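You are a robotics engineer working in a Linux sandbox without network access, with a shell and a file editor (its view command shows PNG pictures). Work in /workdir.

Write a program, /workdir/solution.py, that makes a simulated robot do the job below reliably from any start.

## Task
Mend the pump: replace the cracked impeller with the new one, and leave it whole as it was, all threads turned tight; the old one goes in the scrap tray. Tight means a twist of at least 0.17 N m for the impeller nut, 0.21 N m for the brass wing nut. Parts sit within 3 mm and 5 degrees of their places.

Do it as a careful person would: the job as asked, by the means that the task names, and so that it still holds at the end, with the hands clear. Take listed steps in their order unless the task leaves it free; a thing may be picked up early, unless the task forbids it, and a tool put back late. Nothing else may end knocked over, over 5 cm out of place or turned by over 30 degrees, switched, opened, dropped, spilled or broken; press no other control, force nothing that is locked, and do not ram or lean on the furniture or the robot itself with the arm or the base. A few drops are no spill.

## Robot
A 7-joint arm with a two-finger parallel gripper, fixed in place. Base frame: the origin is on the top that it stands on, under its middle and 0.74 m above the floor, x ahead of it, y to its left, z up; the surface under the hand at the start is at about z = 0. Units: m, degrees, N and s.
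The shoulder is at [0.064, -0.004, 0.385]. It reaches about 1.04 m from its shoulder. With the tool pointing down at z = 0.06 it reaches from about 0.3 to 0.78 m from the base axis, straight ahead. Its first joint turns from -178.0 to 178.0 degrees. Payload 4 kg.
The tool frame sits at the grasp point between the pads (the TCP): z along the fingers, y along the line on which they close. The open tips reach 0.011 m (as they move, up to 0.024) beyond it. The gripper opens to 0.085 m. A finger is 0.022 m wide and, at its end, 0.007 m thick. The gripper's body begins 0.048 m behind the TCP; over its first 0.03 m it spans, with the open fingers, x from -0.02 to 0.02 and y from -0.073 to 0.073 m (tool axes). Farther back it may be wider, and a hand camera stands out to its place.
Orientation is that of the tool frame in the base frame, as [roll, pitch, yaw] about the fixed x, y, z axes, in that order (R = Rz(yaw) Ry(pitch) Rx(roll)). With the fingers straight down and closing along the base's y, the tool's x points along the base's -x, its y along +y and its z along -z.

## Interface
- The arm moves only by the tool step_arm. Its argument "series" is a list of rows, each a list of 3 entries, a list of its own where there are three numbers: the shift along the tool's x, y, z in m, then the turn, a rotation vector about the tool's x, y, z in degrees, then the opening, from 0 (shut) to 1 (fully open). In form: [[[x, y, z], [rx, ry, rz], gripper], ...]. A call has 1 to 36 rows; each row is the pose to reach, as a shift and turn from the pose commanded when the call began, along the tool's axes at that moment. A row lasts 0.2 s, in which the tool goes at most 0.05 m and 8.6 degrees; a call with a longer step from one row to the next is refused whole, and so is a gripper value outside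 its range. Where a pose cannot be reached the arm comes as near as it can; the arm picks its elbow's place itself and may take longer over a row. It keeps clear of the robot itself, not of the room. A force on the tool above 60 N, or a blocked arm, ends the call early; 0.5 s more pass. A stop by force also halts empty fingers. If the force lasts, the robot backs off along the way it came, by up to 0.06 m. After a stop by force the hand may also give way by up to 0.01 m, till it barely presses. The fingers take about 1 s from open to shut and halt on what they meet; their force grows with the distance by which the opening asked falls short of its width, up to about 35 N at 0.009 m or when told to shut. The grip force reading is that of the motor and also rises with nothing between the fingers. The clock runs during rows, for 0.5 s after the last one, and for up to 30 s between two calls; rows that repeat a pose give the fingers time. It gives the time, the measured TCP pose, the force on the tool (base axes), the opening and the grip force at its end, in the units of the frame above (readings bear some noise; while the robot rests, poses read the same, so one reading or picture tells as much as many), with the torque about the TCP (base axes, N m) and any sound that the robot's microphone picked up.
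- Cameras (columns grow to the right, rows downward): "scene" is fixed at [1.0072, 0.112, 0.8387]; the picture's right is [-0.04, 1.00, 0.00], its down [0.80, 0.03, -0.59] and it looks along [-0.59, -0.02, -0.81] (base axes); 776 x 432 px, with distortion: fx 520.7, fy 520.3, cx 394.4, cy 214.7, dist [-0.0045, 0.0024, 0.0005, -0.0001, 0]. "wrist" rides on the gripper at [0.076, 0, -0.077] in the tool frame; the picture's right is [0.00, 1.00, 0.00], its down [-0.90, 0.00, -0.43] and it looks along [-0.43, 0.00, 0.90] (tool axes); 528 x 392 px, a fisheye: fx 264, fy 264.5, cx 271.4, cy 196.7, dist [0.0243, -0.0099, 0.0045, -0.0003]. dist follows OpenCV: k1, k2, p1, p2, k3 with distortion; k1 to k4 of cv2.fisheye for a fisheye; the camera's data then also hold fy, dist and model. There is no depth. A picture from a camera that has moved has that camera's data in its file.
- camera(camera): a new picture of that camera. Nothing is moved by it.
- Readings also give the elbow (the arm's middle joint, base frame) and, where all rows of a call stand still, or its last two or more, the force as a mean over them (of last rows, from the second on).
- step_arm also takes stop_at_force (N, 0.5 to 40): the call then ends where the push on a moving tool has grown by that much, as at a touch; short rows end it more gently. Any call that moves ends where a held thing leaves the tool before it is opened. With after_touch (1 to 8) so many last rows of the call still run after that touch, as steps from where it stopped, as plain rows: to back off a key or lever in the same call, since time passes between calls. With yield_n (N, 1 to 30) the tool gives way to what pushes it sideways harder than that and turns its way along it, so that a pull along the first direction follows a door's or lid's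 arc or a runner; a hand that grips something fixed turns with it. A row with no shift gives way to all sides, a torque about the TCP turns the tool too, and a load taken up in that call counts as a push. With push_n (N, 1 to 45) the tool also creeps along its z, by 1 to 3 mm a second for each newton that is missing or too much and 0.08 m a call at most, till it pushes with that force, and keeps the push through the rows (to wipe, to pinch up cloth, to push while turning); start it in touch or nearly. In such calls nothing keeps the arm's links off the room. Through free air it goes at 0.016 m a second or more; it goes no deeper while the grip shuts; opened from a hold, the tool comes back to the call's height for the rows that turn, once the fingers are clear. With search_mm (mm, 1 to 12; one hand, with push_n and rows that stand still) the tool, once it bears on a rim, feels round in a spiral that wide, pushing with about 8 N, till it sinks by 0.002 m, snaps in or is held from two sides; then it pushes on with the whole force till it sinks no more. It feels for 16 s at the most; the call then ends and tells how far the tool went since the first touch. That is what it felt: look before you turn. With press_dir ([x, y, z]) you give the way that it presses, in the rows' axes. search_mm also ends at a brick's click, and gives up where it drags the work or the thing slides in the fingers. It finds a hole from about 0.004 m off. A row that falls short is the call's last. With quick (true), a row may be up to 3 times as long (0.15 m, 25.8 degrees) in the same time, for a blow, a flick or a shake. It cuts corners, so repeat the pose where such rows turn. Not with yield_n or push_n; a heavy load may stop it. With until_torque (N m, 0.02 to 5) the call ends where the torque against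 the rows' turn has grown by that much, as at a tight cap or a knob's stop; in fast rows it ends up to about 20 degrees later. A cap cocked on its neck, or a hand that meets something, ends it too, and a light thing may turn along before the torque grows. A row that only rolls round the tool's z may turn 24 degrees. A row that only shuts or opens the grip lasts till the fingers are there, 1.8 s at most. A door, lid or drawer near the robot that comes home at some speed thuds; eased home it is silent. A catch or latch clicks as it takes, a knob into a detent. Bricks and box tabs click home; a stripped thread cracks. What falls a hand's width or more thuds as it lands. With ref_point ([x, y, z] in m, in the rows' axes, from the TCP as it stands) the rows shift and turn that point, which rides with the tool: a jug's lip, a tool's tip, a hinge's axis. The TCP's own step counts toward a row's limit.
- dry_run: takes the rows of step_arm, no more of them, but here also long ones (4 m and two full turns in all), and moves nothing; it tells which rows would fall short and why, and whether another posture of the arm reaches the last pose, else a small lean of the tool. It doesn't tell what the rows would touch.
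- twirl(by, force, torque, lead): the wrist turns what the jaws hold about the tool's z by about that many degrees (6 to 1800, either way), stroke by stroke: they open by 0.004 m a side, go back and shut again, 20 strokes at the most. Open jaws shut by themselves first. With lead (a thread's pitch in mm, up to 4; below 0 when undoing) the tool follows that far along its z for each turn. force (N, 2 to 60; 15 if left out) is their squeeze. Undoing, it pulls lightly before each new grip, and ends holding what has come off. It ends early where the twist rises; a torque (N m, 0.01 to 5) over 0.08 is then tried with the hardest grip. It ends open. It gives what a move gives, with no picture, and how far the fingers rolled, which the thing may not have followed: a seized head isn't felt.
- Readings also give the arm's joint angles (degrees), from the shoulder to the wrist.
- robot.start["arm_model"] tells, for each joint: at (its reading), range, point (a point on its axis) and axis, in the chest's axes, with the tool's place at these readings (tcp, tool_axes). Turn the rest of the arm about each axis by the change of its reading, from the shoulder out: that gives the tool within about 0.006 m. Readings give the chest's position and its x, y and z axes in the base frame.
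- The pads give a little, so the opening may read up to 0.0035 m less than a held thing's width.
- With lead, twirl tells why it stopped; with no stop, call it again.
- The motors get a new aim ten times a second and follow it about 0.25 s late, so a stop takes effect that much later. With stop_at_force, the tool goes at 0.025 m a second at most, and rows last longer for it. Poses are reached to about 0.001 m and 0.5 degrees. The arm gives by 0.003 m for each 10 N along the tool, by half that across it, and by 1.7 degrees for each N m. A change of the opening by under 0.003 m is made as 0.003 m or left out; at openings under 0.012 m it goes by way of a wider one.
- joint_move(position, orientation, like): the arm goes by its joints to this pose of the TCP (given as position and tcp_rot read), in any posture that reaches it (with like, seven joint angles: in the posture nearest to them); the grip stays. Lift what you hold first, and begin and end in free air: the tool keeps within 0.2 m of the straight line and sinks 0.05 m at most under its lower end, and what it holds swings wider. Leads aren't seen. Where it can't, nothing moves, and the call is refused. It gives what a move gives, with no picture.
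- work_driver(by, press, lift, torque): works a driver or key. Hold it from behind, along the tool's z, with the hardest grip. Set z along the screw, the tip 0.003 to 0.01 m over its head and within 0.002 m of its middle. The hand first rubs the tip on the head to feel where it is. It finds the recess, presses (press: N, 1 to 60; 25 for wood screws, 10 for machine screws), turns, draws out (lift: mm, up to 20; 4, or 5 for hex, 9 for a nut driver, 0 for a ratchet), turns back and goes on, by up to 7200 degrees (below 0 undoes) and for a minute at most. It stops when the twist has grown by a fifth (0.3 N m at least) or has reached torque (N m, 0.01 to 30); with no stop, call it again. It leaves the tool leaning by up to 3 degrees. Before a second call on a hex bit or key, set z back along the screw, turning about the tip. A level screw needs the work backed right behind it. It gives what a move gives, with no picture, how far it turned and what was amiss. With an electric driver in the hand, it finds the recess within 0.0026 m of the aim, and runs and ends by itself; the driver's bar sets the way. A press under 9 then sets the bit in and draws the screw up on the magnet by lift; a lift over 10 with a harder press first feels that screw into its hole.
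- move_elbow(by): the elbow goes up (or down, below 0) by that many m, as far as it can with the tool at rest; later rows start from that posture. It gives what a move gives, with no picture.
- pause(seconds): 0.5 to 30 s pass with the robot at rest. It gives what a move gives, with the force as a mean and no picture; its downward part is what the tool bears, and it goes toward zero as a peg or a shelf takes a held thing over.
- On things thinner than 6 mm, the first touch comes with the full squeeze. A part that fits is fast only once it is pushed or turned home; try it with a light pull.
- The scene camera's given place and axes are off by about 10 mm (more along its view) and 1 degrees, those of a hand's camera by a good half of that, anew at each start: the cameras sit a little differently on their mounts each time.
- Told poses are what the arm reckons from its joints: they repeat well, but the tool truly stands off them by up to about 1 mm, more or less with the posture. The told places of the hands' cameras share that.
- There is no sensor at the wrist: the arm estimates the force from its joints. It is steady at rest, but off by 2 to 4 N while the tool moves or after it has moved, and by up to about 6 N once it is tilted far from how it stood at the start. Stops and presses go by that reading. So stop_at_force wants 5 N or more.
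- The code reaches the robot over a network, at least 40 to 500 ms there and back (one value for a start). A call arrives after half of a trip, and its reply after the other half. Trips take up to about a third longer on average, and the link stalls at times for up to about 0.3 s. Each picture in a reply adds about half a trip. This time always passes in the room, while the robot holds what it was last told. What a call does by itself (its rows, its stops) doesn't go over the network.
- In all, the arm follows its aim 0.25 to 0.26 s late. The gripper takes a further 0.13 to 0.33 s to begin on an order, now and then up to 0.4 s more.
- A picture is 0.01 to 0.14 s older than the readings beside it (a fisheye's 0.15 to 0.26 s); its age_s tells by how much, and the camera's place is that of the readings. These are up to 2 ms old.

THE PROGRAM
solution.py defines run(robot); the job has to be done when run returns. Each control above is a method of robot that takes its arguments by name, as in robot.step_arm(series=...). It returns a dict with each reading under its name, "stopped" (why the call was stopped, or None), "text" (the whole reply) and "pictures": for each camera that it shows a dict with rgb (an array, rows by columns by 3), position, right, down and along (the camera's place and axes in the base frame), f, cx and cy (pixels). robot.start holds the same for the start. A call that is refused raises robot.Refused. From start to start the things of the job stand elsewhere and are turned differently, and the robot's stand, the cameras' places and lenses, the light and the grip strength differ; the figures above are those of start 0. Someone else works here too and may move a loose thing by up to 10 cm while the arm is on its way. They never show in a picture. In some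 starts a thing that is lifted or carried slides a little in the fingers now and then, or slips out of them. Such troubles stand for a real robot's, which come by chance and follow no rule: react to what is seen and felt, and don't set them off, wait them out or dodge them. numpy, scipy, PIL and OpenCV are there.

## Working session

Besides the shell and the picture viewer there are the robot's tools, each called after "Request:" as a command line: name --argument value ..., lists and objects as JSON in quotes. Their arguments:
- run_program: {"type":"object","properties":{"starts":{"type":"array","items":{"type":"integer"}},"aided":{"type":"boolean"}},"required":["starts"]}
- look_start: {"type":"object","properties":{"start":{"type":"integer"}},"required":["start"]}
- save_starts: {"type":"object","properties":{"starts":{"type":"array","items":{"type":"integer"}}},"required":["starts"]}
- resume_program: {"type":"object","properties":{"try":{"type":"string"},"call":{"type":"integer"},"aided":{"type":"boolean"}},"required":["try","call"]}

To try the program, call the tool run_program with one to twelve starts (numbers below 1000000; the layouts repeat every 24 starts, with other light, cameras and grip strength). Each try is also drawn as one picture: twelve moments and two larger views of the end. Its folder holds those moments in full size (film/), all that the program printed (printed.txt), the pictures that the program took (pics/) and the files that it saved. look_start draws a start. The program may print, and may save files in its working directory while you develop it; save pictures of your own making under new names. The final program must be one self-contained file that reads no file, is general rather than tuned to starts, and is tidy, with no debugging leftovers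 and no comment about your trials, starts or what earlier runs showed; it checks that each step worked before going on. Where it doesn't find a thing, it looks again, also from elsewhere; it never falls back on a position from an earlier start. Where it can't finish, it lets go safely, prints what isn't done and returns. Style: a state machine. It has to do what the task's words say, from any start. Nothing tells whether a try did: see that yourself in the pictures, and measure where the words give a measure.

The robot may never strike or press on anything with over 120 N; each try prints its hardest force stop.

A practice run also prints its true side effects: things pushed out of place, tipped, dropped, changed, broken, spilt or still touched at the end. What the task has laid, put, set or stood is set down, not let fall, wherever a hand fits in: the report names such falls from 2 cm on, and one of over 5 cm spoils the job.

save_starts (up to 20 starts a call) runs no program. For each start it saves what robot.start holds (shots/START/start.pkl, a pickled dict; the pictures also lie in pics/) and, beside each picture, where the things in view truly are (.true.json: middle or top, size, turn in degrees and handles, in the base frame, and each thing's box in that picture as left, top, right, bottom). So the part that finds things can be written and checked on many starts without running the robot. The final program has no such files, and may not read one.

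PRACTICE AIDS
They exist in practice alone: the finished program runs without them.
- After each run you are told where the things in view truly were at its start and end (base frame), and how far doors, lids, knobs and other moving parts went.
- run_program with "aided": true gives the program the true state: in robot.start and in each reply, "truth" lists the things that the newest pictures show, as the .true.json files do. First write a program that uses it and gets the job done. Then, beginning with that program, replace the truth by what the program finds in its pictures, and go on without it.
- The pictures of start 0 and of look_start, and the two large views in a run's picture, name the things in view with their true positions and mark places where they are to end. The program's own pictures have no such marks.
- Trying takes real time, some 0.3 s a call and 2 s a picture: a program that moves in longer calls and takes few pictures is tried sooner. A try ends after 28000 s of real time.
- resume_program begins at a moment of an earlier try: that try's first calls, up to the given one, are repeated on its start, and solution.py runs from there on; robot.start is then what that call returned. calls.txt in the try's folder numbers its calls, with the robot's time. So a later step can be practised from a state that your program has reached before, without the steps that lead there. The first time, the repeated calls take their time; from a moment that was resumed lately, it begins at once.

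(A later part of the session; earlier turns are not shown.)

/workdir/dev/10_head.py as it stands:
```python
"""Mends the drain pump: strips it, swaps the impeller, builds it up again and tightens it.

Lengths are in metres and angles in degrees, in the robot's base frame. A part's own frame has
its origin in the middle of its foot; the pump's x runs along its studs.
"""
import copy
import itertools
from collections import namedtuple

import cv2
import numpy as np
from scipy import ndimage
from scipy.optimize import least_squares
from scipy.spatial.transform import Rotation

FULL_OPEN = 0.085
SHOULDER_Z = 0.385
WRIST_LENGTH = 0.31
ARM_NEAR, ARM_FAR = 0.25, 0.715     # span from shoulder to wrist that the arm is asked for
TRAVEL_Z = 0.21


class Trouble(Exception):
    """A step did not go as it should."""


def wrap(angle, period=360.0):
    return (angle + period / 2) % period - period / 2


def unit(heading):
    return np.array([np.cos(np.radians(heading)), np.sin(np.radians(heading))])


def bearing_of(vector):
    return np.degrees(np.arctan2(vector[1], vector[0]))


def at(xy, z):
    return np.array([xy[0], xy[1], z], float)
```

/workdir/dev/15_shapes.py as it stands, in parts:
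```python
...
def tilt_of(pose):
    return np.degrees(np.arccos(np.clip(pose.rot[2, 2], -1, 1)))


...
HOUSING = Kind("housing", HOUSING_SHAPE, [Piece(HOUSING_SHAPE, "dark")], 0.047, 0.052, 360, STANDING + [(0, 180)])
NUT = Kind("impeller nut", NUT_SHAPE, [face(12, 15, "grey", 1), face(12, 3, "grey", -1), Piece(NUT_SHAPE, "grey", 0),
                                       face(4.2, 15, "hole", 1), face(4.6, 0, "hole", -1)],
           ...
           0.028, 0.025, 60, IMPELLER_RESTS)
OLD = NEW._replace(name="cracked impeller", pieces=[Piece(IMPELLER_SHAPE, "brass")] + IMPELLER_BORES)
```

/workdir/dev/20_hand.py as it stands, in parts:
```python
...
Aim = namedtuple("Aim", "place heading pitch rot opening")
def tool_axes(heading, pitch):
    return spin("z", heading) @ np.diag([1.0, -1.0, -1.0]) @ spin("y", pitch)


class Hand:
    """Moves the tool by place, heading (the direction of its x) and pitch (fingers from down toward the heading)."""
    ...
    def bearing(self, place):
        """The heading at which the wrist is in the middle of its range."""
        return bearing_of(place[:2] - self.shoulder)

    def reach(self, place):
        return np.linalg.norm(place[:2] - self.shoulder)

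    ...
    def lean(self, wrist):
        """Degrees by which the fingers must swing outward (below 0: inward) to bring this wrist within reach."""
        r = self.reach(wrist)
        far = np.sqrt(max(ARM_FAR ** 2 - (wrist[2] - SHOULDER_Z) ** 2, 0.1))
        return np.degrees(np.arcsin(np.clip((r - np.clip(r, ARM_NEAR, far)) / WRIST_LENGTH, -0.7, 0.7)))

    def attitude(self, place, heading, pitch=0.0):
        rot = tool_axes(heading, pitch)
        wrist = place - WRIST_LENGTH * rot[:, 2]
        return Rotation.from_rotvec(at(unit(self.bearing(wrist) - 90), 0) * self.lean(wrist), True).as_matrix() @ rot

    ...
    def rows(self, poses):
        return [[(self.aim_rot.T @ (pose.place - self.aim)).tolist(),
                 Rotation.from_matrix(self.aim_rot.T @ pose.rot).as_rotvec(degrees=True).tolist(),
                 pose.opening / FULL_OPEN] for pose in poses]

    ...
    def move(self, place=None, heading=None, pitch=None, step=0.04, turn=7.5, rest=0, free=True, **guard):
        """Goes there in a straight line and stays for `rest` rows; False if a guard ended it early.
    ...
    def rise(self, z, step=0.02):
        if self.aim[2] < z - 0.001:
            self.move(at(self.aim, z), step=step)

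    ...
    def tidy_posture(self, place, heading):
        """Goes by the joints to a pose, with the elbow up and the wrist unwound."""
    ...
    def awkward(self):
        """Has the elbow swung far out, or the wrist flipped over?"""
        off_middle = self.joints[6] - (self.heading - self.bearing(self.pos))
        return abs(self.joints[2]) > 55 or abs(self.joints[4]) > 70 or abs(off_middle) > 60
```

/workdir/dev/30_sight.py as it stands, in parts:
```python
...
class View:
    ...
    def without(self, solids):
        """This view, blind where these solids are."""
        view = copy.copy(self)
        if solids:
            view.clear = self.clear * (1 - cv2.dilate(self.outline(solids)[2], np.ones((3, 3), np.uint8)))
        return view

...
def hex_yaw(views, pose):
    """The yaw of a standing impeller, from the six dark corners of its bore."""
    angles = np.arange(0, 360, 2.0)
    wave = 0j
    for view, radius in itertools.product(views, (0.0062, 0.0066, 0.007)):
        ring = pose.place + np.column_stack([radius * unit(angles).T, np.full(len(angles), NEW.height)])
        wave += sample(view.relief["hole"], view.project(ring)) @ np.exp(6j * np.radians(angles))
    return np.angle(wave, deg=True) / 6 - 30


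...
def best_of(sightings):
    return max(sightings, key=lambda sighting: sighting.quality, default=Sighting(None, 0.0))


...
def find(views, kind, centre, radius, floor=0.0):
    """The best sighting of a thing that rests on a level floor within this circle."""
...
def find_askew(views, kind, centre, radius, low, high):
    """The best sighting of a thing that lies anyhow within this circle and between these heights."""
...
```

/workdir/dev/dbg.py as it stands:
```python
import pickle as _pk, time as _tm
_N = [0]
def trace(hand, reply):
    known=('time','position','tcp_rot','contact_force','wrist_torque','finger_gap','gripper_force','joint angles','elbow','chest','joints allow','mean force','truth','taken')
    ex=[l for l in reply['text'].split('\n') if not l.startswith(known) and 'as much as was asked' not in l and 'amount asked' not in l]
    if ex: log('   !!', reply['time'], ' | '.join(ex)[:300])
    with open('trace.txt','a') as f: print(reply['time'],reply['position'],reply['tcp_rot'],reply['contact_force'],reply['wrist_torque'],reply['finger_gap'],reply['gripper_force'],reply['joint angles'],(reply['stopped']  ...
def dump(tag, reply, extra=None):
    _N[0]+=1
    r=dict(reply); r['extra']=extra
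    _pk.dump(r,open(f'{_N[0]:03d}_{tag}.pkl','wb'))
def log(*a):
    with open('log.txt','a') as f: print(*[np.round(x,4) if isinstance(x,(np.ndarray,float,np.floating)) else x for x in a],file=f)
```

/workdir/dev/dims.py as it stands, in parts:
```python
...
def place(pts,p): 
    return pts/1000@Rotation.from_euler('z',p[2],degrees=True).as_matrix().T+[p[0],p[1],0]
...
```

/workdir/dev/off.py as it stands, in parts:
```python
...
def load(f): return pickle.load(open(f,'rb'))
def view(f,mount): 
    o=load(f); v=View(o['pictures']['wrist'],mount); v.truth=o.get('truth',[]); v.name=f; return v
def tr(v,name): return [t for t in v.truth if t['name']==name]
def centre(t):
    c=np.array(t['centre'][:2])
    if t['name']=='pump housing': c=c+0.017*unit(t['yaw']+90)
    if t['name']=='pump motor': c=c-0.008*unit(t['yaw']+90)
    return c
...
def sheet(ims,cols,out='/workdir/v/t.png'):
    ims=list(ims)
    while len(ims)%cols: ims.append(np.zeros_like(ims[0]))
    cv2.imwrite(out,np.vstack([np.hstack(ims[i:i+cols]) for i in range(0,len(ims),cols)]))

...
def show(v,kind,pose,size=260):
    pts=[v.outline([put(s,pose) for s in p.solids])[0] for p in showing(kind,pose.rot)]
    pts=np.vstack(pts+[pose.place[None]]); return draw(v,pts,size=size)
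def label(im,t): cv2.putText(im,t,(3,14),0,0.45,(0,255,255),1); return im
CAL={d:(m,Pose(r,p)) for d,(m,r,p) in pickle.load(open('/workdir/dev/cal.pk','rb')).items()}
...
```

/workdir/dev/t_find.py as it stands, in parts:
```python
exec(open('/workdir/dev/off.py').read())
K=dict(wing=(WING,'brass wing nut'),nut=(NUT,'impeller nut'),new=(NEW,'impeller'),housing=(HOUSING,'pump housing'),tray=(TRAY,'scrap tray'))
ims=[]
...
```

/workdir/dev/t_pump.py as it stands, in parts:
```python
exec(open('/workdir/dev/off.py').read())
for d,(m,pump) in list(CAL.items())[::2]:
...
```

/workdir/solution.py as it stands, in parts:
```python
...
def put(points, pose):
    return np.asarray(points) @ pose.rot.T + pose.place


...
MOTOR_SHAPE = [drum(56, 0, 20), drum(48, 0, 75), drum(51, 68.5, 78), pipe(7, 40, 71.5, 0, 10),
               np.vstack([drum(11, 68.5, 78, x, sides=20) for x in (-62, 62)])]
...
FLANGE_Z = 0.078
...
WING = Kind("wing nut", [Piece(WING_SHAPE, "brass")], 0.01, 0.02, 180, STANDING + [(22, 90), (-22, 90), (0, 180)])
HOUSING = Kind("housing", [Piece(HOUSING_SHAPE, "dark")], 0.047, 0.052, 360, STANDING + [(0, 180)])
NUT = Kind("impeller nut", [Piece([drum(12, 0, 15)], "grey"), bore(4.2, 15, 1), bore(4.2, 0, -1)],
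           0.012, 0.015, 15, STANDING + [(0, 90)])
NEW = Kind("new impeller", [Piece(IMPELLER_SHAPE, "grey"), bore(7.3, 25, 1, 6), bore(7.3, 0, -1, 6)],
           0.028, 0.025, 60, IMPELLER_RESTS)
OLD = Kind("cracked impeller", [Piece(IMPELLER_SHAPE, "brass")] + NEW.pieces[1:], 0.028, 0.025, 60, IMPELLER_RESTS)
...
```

```bash
cd /workdir && cat > dev/t_fell.py <<'E'
exec(open('/workdir/dev/off.py').read())
K=dict(wing=(WING,'brass wing nut'),nut=(NUT,'impeller nut'),new=(NEW,'impeller'),old=(OLD,'cracked impeller'),housing=(HOUSING,'pump housing'))
ims=[]
for k in sys.argv[1].split(','):
  kind,name=K[k]
  for d,(m,pump) in CAL.items():
    fs=sorted(glob.glob(f'{d}/*_fell_{k}.pkl'))
    for i in range(0,len(fs)-2,3):
        vs=[view(f,m.copy()) for f in fs[i:i+3]]
        tcp=vs[2].place-vs[2].axes@np.zeros(3); aim=vs[2].place[:2]+0.076*vs[2].axes[:2,1]/np.linalg.norm(vs[2].axes[:2,1])
        ts=[t for v in vs for t in tr(v,name)]
        if not ts: continue
        t=min(ts,key=lambda t:np.linalg.norm(aim-t['centre'][:2])); c=np.array(t['centre']); t0=time.time()
        motor=[put(s,pump) for s in MOTOR_SHAPE]
        b=[v.without(motor) for v in vs]
        s=find(b[:2],kind,c+[0.02,0.01,0],0.05)
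        s3=find(b,kind,c+[0.02,0.01,0],0.05)
        onp=c[2]>0.06
        sf=find(vs[:2],kind,pump.place,0.07,FLANGE_Z)
        sa=find_askew(vs[:2],kind,pump.place,0.07,FLANGE_Z,0.15) if onp else Sighting(None,0)
        def f(s): return 'none' if s.pose is None else '(%.0f %.0f %.0f) t%.0f q%.2f'%(*((put([0,0,kind.height/2],s.pose)-c)*1000),tilt_of(s.pose),s.quality)
        print(d[14:],k,'r%.3f z%.3f t%d'%(np.linalg.norm(c[:2]-pump.place[:2]),c[2],t['tilt']),'| 2:',f(s),'| 3:',f(s3),'| fl:',f(sf),'| ask:',f(sa),'%.0fs'%(time.time()-t0))
        best=best_of([s,sf,sa])
        for v in vs[:2]:
            if best.pose is not None: ims.append(label(show(v,kind,best.pose,150),d[14:]+' t%d'%t['tilt']))
sheet(ims,10)
E
python3 dev/t_fell.py wing,nut,new,old,housing
```

```text
100 wing r0.038 z0.092 t0 | 2: none | 3: none | fl: (-1 0 -4) t0 q0.49 | ask: (-0 0 1) t2 q0.79 2s
100 wing r0.117 z0.007 t90 | 2: (-0 1 1) t90 q0.87 | 3: (-0 1 1) t90 q0.88 | fl: (-108 -116 81) t0 q0.73 | ask: none 2s
102 wing r0.085 z0.007 t122 | 2: (-2 1 -0) t122 q0.69 | 3: (-2 1 -0) t122 q0.73 | fl: (7 21 81) t180 q0.06 | ask: none 2s
102 wing r0.025 z0.088 t0 | 2: none | 3: none | fl: (-2 1 0) t0 q0.67 | ask: (-2 1 2) t3 q0.73 1s
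105 wing r0.074 z0.010 t0 | 2: (1 -0 0) t0 q0.71 | 3: (1 -0 -0) t0 q0.70 | fl: (-8 14 78) t0 q0.05 | ask: none 2s
105 wing r0.091 z0.010 t0 | 2: (1 0 0) t0 q0.70 | 3: (1 -0 0) t0 q0.72 | fl: (29 -112 78) t0 q0.04 | ask: none 2s
106 wing r0.162 z0.007 t90 | 2: (-0 -0 1) t90 q0.61 | 3: (-0 -0 1) t90 q0.63 | fl: none | ask: none 2s
106 wing r0.045 z0.088 t180 | 2: none | 3: none | fl: (-1 -1 -0) t180 q0.74 | ask: (3 1 6) t75 q0.70 1s
107 wing r0.088 z0.007 t90 | 2: (-1 1 1) t90 q0.84 | 3: (-1 1 1) t90 q0.84 | fl: (-11 18 81) t0 q0.05 | ask: none 2s
107 wing r0.136 z0.010 t0 | 2: (1 1 0) t0 q0.68 | 3: (1 1 0) t0 q0.68 | fl: (-82 -99 78) t180 q0.03 | ask: none 2s
110 wing r0.076 z0.010 t0 | 2: (0 0 0) t0 q0.57 | 3: (-0 0 -0) t0 q0.62 | fl: (-7 16 78) t0 q0.04 | ask: none 2s
110 wing r0.116 z0.007 t90 | 2: (-0 -0 1) t90 q0.84 | 3: (-0 -0 1) t90 q0.87 | fl: none | ask: none 2s
114 wing r0.079 z0.010 t0 | 2: (0 -0 -0) t0 q0.72 | 3: (-0 -0 0) t0 q0.73 | fl: (6 23 78) t180 q0.04 | ask: none 2s
114 wing r0.103 z0.007 t122 | 2: (0 0 -0) t122 q0.84 | 3: (0 0 -0) t122 q0.87 | fl: (-68 -38 81) t180 q0.02 | ask: none 2s
100 nut r0.122 z0.012 t90 | 2: (-1 0 0) t90 q0.53 | 3: (-0 0 0) t90 q0.50 | fl: (-44 80 78) t90 q0.37 | ask: none 1s
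102 nut r0.132 z0.008 t0 | 2: (-2 1 -1) t0 q0.90 | 3: (-1 1 -1) t0 q0.85 | fl: (-154 -63 82) t90 q0.43 | ask: none 1s
105 nut r0.027 z0.090 t90 | 2: none | 3: none | fl: (-38 -1 0) t90 q0.30 | ask: (50 -18 49) t76 q0.52 1s
106 nut r0.027 z0.090 t90 | 2: none | 3: none | fl: (79 16 0) t90 q0.31 | ask: (75 16 -12) t74 q0.56 1s
107 nut r0.023 z0.086 t0 | 2: none | 3: none | fl: (-20 -61 4) t90 q0.33 | ask: (-20 43 -7) t63 q0.55 1s
110 nut r0.075 z0.008 t180 | 2: (-1 -0 -0) t180 q0.86 | 3: (-1 -0 -0) t180 q0.91 | fl: (-67 -35 82) t90 q0.39 | ask: none 1s
114 nut r0.085 z0.012 t90 | 2: (-1 0 0) t90 q0.75 | 3: (-1 0 0) t90 q0.62 | fl: (-111 -60 78) t90 q0.47 | ask: none 2s
100 new r0.146 z0.013 t0 | 2: (-2 1 -0) t0 q0.74 | 3: (-2 1 -0) t0 q0.74 | fl: (-131 45 78) t0 q0.30 | ask: none 1s
102 new r0.099 z0.017 t141 | 2: (-2 0 -0) t141 q0.64 | 3: (-2 1 -0) t141 q0.64 | fl: (-115 -17 74) t0 q0.21 | ask: none 2s
105 new r0.173 z0.013 t180 | 2: (1 -0 -0) t180 q0.92 | 3: (1 -0 -0) t180 q0.85 | fl: (-161 -44 82) t141 q0.32 | ask: none 1s
106 new r0.038 z0.095 t0 | 2: none | 3: none | fl: (-46 36 -5) t0 q0.27 | ask: (-29 42 -1) t109 q0.34 1s
110 new r0.186 z0.013 t0 | 2: (-1 -1 -0) t0 q0.82 | 3: (-1 -1 -0) t0 q0.76 | fl: (-112 117 82) t141 q0.43 | ask: none 1s
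114 new r0.026 z0.107 t54 | 2: none | 3: none | fl: (-36 19 -12) t141 q0.31 | ask: (-48 24 -8) t58 q0.35 1s
100 old r0.044 z0.096 t141 | 2: none | 3: none | fl: (-1 0 -1) t141 q0.81 | ask: (-2 0 -2) t140 q0.84 1s
102 old r0.214 z0.013 t0 | 2: (-2 0 -0) t0 q0.75 | 3: (-3 0 -0) t0 q0.75 | fl: (-162 56 82) t141 q0.09 | ask: none 1s
105 old r0.276 z0.017 t141 | 2: (2 1 -0) t141 q0.78 | 3: (1 1 -0) t141 q0.85 | fl: none | ask: none 2s
106 old r0.146 z0.013 t180 | 2: (0 -0 -0) t180 q0.79 | 3: (0 -0 -0) t180 q0.81 | fl: none | ask: none 0s
110 old r0.137 z0.013 t180 | 2: (-0 0 -0) t180 q0.89 | 3: (0 0 -0) t180 q0.89 | fl: none | ask: none 0s
114 old r0.122 z0.013 t0 | 2: (0 0 -0) t0 q0.76 | 3: (0 0 -0) t0 q0.74 | fl: none | ask: none 0s
100 housing r0.164 z0.026 t180 | 2: (16 5 0) t180 q0.70 | 3: (16 5 0) t180 q0.70 | fl: (-137 -7 78) t180 q0.07 | ask: none 4s
102 housing r0.139 z0.026 t180 | 2: (-12 -13 0) t180 q0.81 | 3: (-12 -13 0) t180 q0.80 | fl: (-45 100 78) t0 q0.09 | ask: none 4s
105 housing r0.022 z0.110 t25 | 2: none | 3: none | fl: (13 7 -6) t0 q0.29 | ask: (16 6 -7) t25 q0.66 2s
106 housing r0.276 z0.026 t180 | 2: (17 3 0) t180 q0.69 | 3: (16 3 0) t180 q0.66 | fl: none | ask: none 3s
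110 housing r0.204 z0.026 t180 | 2: (17 -1 0) t180 q0.82 | 3: (17 -1 0) t180 q0.76 | fl: (-174 35 78) t0 q0.16 | ask: none 4s
114 housing r0.175 z0.026 t180 | 2: (12 -12 0) t180 q0.75 | 3: (12 -12 0) t180 q0.70 | fl: (-85 126 78) t0 q0.14 | ask: none 3s
```

View /workdir/v/t.png

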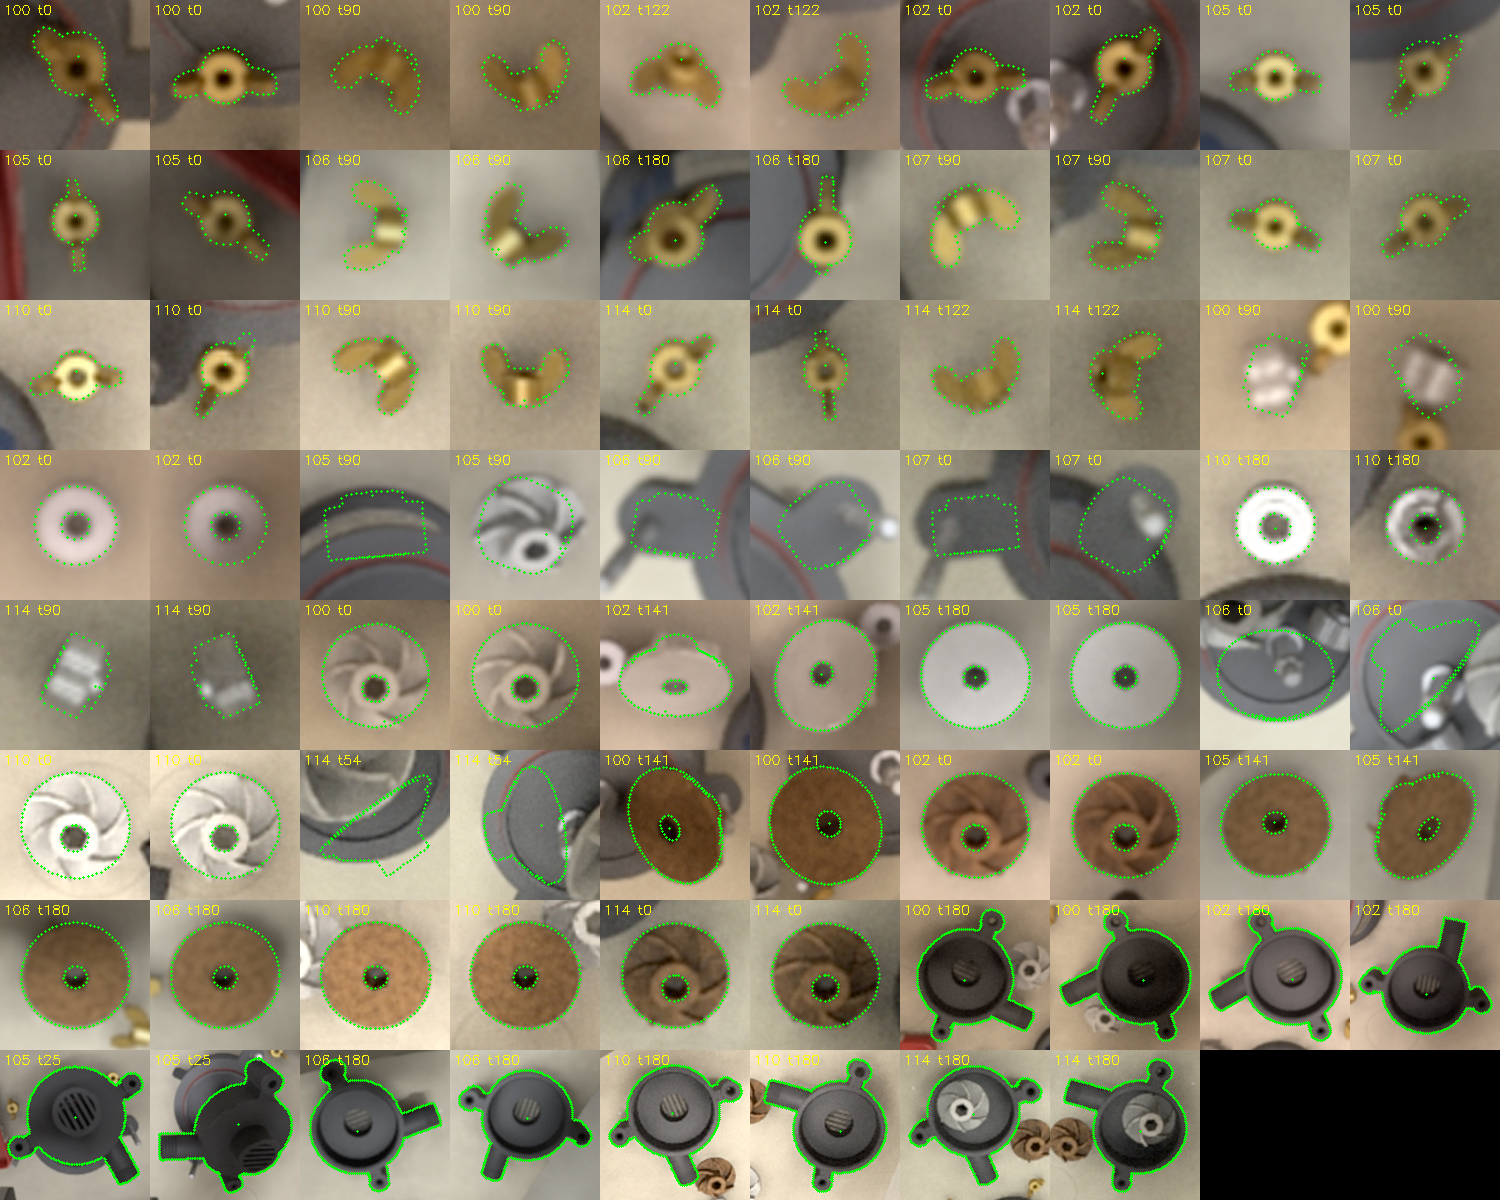

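```bash
cd /workdir && grep -l dry_run runs/*/solution.py | head; for f in $(grep -l dry_run runs/*/solution.py | head -3); do d=$(dirname $f); grep -n dry_run $f | cut -c1-300; grep -i -m6 "short\|reach" $d/printed.txt | cut -c1-400; done; grep -h tq runs/021*/log.txt | grep -v '(' ; cat runs/021_start12/printed.txt | head -30; python3 -c "
import pickle
o=pickle.load(open('shots/0/start.pkl','rb')); print(o['arm_model']); print(o.keys())"
```

```text
  tq [0.06, 0.11, 0.14, 0.21, 0.27, 0.13, 0.14, 0.33]
  tq [0.15, -0.11, 0.36, 0.3, 0.25, 0.01, 0.1, 0.09]
  tq [0.01, 0.13, 0.15, 0.39, 0.28, 0.12, 0.26, 0.35]
  tq [0.14, 0.31, 0.21, 0.0, 0.25, 0.39, 0.21, 0.08]
  tq [0.28, 0.12, 0.26, 0.29, 0.25, -0.07, 0.12, 0.22]
  tq [0.02, 0.01, 0.24, 0.05, 0.22, 0.0, 0.23, 0.23]
  tq [0.06, 0.03, 0.13, 0.38, 0.24, -0.07, 0.15, 0.27]
{'at': [42.82, 17.89, -7.1, 95.82, 2.35, 66.4, 129.45], 'range': [[-175.0, 175.0], [-126.0, 126.0], [-175.0, 175.0], [2.0, 145.0], [-175.0, 175.0], [-117.0, 117.0], [-175.0, 175.0]], 'point': [[0.06, 0.0, -0.1283], [0.0637, -0.0039, 0.0], [0.1154, 0.0353, 0.2002], [0.1579, 0.0834, 0.4007], [0.2745, 0.235, 0.3176], [0.3361, 0.31, 0.2753], [0.336, 0.3103, 0.1078]], 'axis': [[0.0, 0.0, 1.0], [-0.6797, 0.7335, 0.0], [-0.2253, -0.2088, -0.9517], [-0.7608, 0.6479, 0.038], [-0.5827, -0.7076, 0.3998], [-0.7718, 0.6358, 0.0004], [-0.0001, -0.0008, 1.0]], 'slides': [False, False, False, False, False, False, False], 'tcp': [0.336, 0.3104, -0.0342], 'tool_axes': [[-1.0, 0.0006, -0.0001], [0.0006, 1.0, 0.0008], [0.0001, 0.0008, -1.0]]}
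dict_keys(['stopped', 'text', 'time', 'position', 'tcp_rot', 'contact_force', 'wrist_torque', 'finger_gap', 'gripper_force', 'joint angles', 'elbow', 'chest position', 'chest axes', 'pictures', 'arm_model'])
```

```bash
cd /workdir && cat > dev/e3.py <<'E'
def run(robot):
    h=Hand(robot); h.rise(0.4); p=np.array([0.45,-0.05,0.3]); h.tidy_posture(at(p,0.4),h.bearing(p)); h.move(p)
    b=h.bearing(p)
    first=True
    for r in (0.35,0.45,0.55,0.65):
      for pitch in (-45,60,90):
        out=[]
        for off in (-135,-90,-45,0,45,90,135):
            q=at(h.shoulder+r*unit(b),0.04 if pitch<90 else 0.09)
            poses=[Aim(at(q,0.25),b+off,0,h.attitude(at(q,0.25),b+off,0),0.05),Aim(at(q,0.25),b+off,pitch,tool_axes(b+off,pitch),0.05),Aim(q,b+off,pitch,tool_axes(b+off,pitch),0.05)]
            o=robot.dry_run(series=h.rows(poses))
            if first: log(o); first=False
            w=q-0.31*tool_axes(b+off,pitch)[:,2]
            out.append('%d[w%.2f l%.0f]: %s'%(off,h.reach(w),h.lean(w),o['text'][:170].replace('\n','|')))
        log(r,pitch,'\n   '+'\n   '.join(out))
    for off,pitch in ((90,60),(90,-45),(-90,90),(45,90),(0,-45),(135,60)):
        try:
            h.move(at(p,0.3),b+off,0); h.move(pitch=pitch); j1=h.joints; h.move(at(p,0.17)); log(off,pitch,j1,h.joints,h.pos,np.degrees(Rotation.from_matrix(h.rot.T@tool_axes(b+off,pitch)).magnitude()))
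            h.rise(0.3); h.move(pitch=0); log('   back',h.joints,h.awkward())
        except Trouble as e:
            log(off,pitch,'TROUBLE',e,h.joints); h.tidy_posture(at(p,0.35),b)
E
cat dev/10_head.py dev/dbg.py dev/15_shapes.py dev/20_hand.py dev/e3.py > solution.py
```

```text
(no output)
```

Request:
run_program --starts '[0]' --aided true

```text
start 0: the program ran to its end; ended at 111 s after 117 calls; force stops 0; side effects: none; picture: runs/023_start0/film.png
truly, at the start (base frame, m): impeller middle [0.319, 0.01, 0.013], turned -90.0 degrees; pump housing middle [0.48, 0.142, 0.104], turned 45.0 degrees; impeller nut middle [0.468, 0.154, 0.116], turned 45.0 degrees; brass wing nut middle [0.424, 0.11, 0.12], turned 45.0 degrees; brass wing nut middle [0.512, 0.198, 0.12], turned 45.0 degrees; scrap tray inside top [0.641, 0.334, 0.004], turned 41.0 degrees; drain pump leaflet middle [0.286, 0.367, 0.133], turned 29.0 degrees; pump motor middle [0.462, 0.16, 0.061], turned 45.0 degrees
truly, at the end (base frame, m): impeller middle [0.319, 0.01, 0.013], turned -90.0 degrees; pump housing middle [0.48, 0.142, 0.104], turned 45.0 degrees; impeller nut middle [0.468, 0.154, 0.116], turned 45.0 degrees; brass wing nut middle [0.424, 0.11, 0.12], turned 45.0 degrees; brass wing nut middle [0.512, 0.198, 0.12], turned 45.0 degrees; scrap tray inside top [0.641, 0.334, 0.004], turned 41.0 degrees; pump motor middle [0.462, 0.16, 0.061], turned 45.0 degrees
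```

```bash
cd /workdir && head -c 900 runs/023_start0/log.txt; echo; echo ....; grep -v "^{" runs/023_start0/log.txt | sed -e 's/every row is within reach.*/OK/' | cut -c1-150 | awk '{printf "%s%s", $0, (/OK$/?" ":"\n")}' | head -70 | cut -c1-330
```

```text
{'stopped': None, 'text': 'every row is in reach', 'every row is in reach': '', 'truth': [{'name': 'impeller', 'centre': [0.319, 0.01, 0.013], 'size': [0.056, 0.056, 0.025], 'yaw': -90.0, 'tilt': 0, 'foot_top_z': [0.0, 0.025]}, {'name': 'pump housing', 'centre': [0.48, 0.142, 0.104], 'size': [0.145, 0.128, 0.052], 'yaw': 45.0, 'tilt': 0, 'foot_top_z': [0.078, 0.13]}, {'name': 'impeller nut', 'centre': [0.468, 0.154, 0.116], 'size': [0.024, 0.024, 0.015], 'yaw': 45.0, 'tilt': 0, 'foot_top_z': [0.109, 0.124]}, {'name': 'brass wing nut', 'centre': [0.424, 0.11, 0.12], 'size': [0.032, 0.016, 0.02], 'yaw': 45.0, 'tilt': 0, 'foot_top_z': [0.11, 0.13]}, {'name': 'brass wing nut', 'centre': [0.512, 0.198, 0.12], 'size': [0.032, 0.016, 0.02], 'yaw': 45.0, 'tilt': 0, 'foot_top_z': [0.11, 0.13]}, {'name': 'scrap tray inside', 'top': [0.641, 0.334, 0.004], 'size': [0.128, 0.098], 'yaw': 41.0}, {'nam
....
0.35 -45 
   -135[w0.25 l-0]: every row is in reach
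   -90[w0.41 l0]: every row is in reach
   -45[w0.53 l0]: every row is in reach
   0[w0.57 l0]: every row is in reach
   45[w0.53 l0]: every row is in reach
   90[w0.41 l0]: every row is in reach
   135[w0.25 l-0]: every row is in reach
0.35 60 
   -135[w0.57 l0]: every row is in reach
   -90[w0.44 l0]: every row is in reach
   -45[w0.25 l-0]: every row is in reach
   0[w0.08 l-33]: would fall short: row 2, 3 (row 2: joint 4 at its end (1 is at the shoulder); short by 0.0 m and 32.0 degrees; no clear posture reac
   45[w0.25 l-0]: every row is in reach
   90[w0.44 l0]: every row is in reach
   135[w0.57 l0]: every row is in reach
0.35 90 
   -135[w0.61 l0]: would fall short: row 3 (row 3: joint 6 at its end (1 is at the shoulder); short by 0.02 m and 1.0 degrees; no clear posture reache
   -90[w0.47 l0]: every row is in reach
   -45[w0.26 l0]: would fall short: row 2 (row 2: joint 4, 7 at its end (1 is at the shoulder); short by 0.002 m and 33.0 degrees; another posture of 
   0[w0.04 l-43]: would fall short: row 2, 3 (row 2: joint 4 at its end (1 is at the shoulder); short by 0.0 m and 61.0 degrees; no clear posture reac
   45[w0.26 l0]: every row is in reach
   90[w0.47 l0]: every row is in reach
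   135[w0.61 l0]: would fall short: row 3 (row 3: joint 6 at its end (1 is at the shoulder); short by 0.014 m and 1.0 degrees; no clear posture reache
0.45 -45 
   -135[w0.33 l0]: every row is in reach
   -90[w0.50 l0]: every row is in reach
   -45[w0.62 l0]: every row is in reach
   0[w0.67 l0]: every row is in reach
   45[w0.62 l0]: every row is in reach
   90[w0.50 l0]: every row is in reach
   135[w0.33 l0]: every row is in reach
0.45 60 
   -135[w0.67 l0]: every row is in reach
   -90[w0.52 l0]: every row is in reach
   -45[w0.32 l0]: every row is in reach
   0[w0.18 l-13]: would fall short: row 2, 3 (row 2: joint 4 at its end (1 is at the shoulder); short by 0.0 m and 14.0 degrees; another posture of th
   45[w0.32 l0]: every row is in reach
   90[w0.52 l0]: every row is in reach
   135[w0.67 l0]: every row is in reach
0.45 90 
   -135[w0.70 l10]: would fall short: row 2, 3 (row 2: joint 6 at its end (1 is at the shoulder); short by 0.0 m and 23.0 degrees; no clear posture re
   -90[w0.55 l0]: every row is in reach
   -45[w0.32 l0]: every row is in reach
   0[w0.14 l-21]: would fall short: row 2, 3 (row 2: joint 4 at its end (1 is at the shoulder); short by 0.0 m and 44.0 degrees; another posture of th
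   45[w0.32 l0]: every row is in reach
   90[w0.55 l0]: every row is in reach
   135[w0.70 l10]: would fall short: row 2, 3 (row 2: joint 6 at its end (1 is at the shoulder); short by 0.001 m and 22.0 degrees; no clear posture r
0.55 -45 
   -135[w0.42 l0]: every row is in reach
   -90[w0.59 l0]: every row is in reach
   -45[w0.72 l3]: every row is in reach
   0[w0.77 l12]: would fall short: row 2, 3 (row 2: joint 6 at its end (1 is at the shoulder); short by 0.001 m and 15.0 degrees; no clear posture rea
   45[w0.72 l3]: every row is in reach
   90[w0.59 l0]: every row is in reach
   135[w0.42 l0]: every row is in reach
0.55 60 
   -135[w0.76 l14]: would fall short: row 2, 3 (row 2: joint 6 at its end (1 is at the shoulder); short by 0.001 m and 17.0 degrees; no clear posture 
   -90[w0.61 l0]: every row is in reach
   -45[w0.41 l0]: every row is in reach
   0[w0.28 l0]: every row is in reach
   45[w0.41 l0]: every row is in reach
   90[w0.61 l0]: every row is in reach
   135[w0.76 l14]: would fall short: row 2, 3 (row 2: joint 6 at its end (1 is at the shoulder); short by 0.003 m and 17.0 degrees; no clear posture r
0.55 90 
   -135[w0.80 l29]: would fall short: row 2, 3 (row 2: joint 6 at its end (1 is at the shoulder); short by 0.001 m and 53.0 degrees; no clear posture 
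   -90[w0.63 l0]: every row is in reach
   -45[w0.40 l0]: every row is in reach
   0[w0.24 l-2]: every row is in reach
   45[w0.40 l0]: every row is in reach
```

```bash
cd /workdir && tail -12 runs/023_start0/log.txt; python3 - <<'E'
import re
t=open('/workdir/runs/023_start0/calls.txt').read().split('\n'); print(t[5][:200])
E
```

```text
90 60 [-61.8, 46.6, -32.1, 98.8, -31.0, 73.1, 133.5] [-60.1, 62.2, -29.0, 99.3, -27.6, 60.6, 142.0] [ 0.4503 -0.0502  0.1694] 0.2884
   back [-21.9, 19.6, -18.8, 105.1, 7.3, 56.6, 82.9] False
90 -45 [15.9, 33.0, -8.4, 101.7, 42.8, 78.2, 36.9] [17.8, 47.8, -5.7, 105.8, 48.0, 64.3, 23.6] [ 0.4497 -0.0503  0.1695] 0.2152
   back [-21.3, 19.4, -18.2, 105.0, 7.3, 56.5, 82.7] False
-90 90 [52.3, 66.9, 35.4, 94.7, 37.8, 85.6, -141.2] [49.6, 82.6, 30.9, 86.0, 31.9, 82.9, -147.9] [ 0.4497 -0.05    0.1696] 0.3425
   back [7.6, 18.5, 19.6, 106.1, -7.3, 56.5, -82.3] False
45 90 [-106.1, 98.6, -71.8, 134.7, -28.3, 9.5, 137.6] [-107.6, 110.1, -54.4, 123.5, -20.2, 18.6, 148.9] [ 0.4492 -0.0495  0.1691] 0.5266
   back [-19.3, 19.3, -15.5, 105.0, 6.2, 56.6, 38.9] False
0 -45 [-9.1, 51.0, -3.5, 63.6, 1.7, 110.4, -1.8] [-8.8, 61.5, -2.9, 67.8, 1.9, 96.0, -1.7] [ 0.4498 -0.0503  0.1698] 0.2743
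   back [-11.2, 18.5, -4.6, 105.3, 1.5, 56.3, -1.4] False
135 60 [-42.2, 61.6, -38.1, 65.9, -6.0, 106.8, 135.0] [-40.9, 73.4, -35.2, 66.1, -0.3, 97.0, 140.2] [ 0.4499 -0.0494  0.1695] 0.2126
   back [-33.9, 22.4, -35.7, 104.4, 15.2, 58.1, 119.9] False
6 11.0 s dry_run
```

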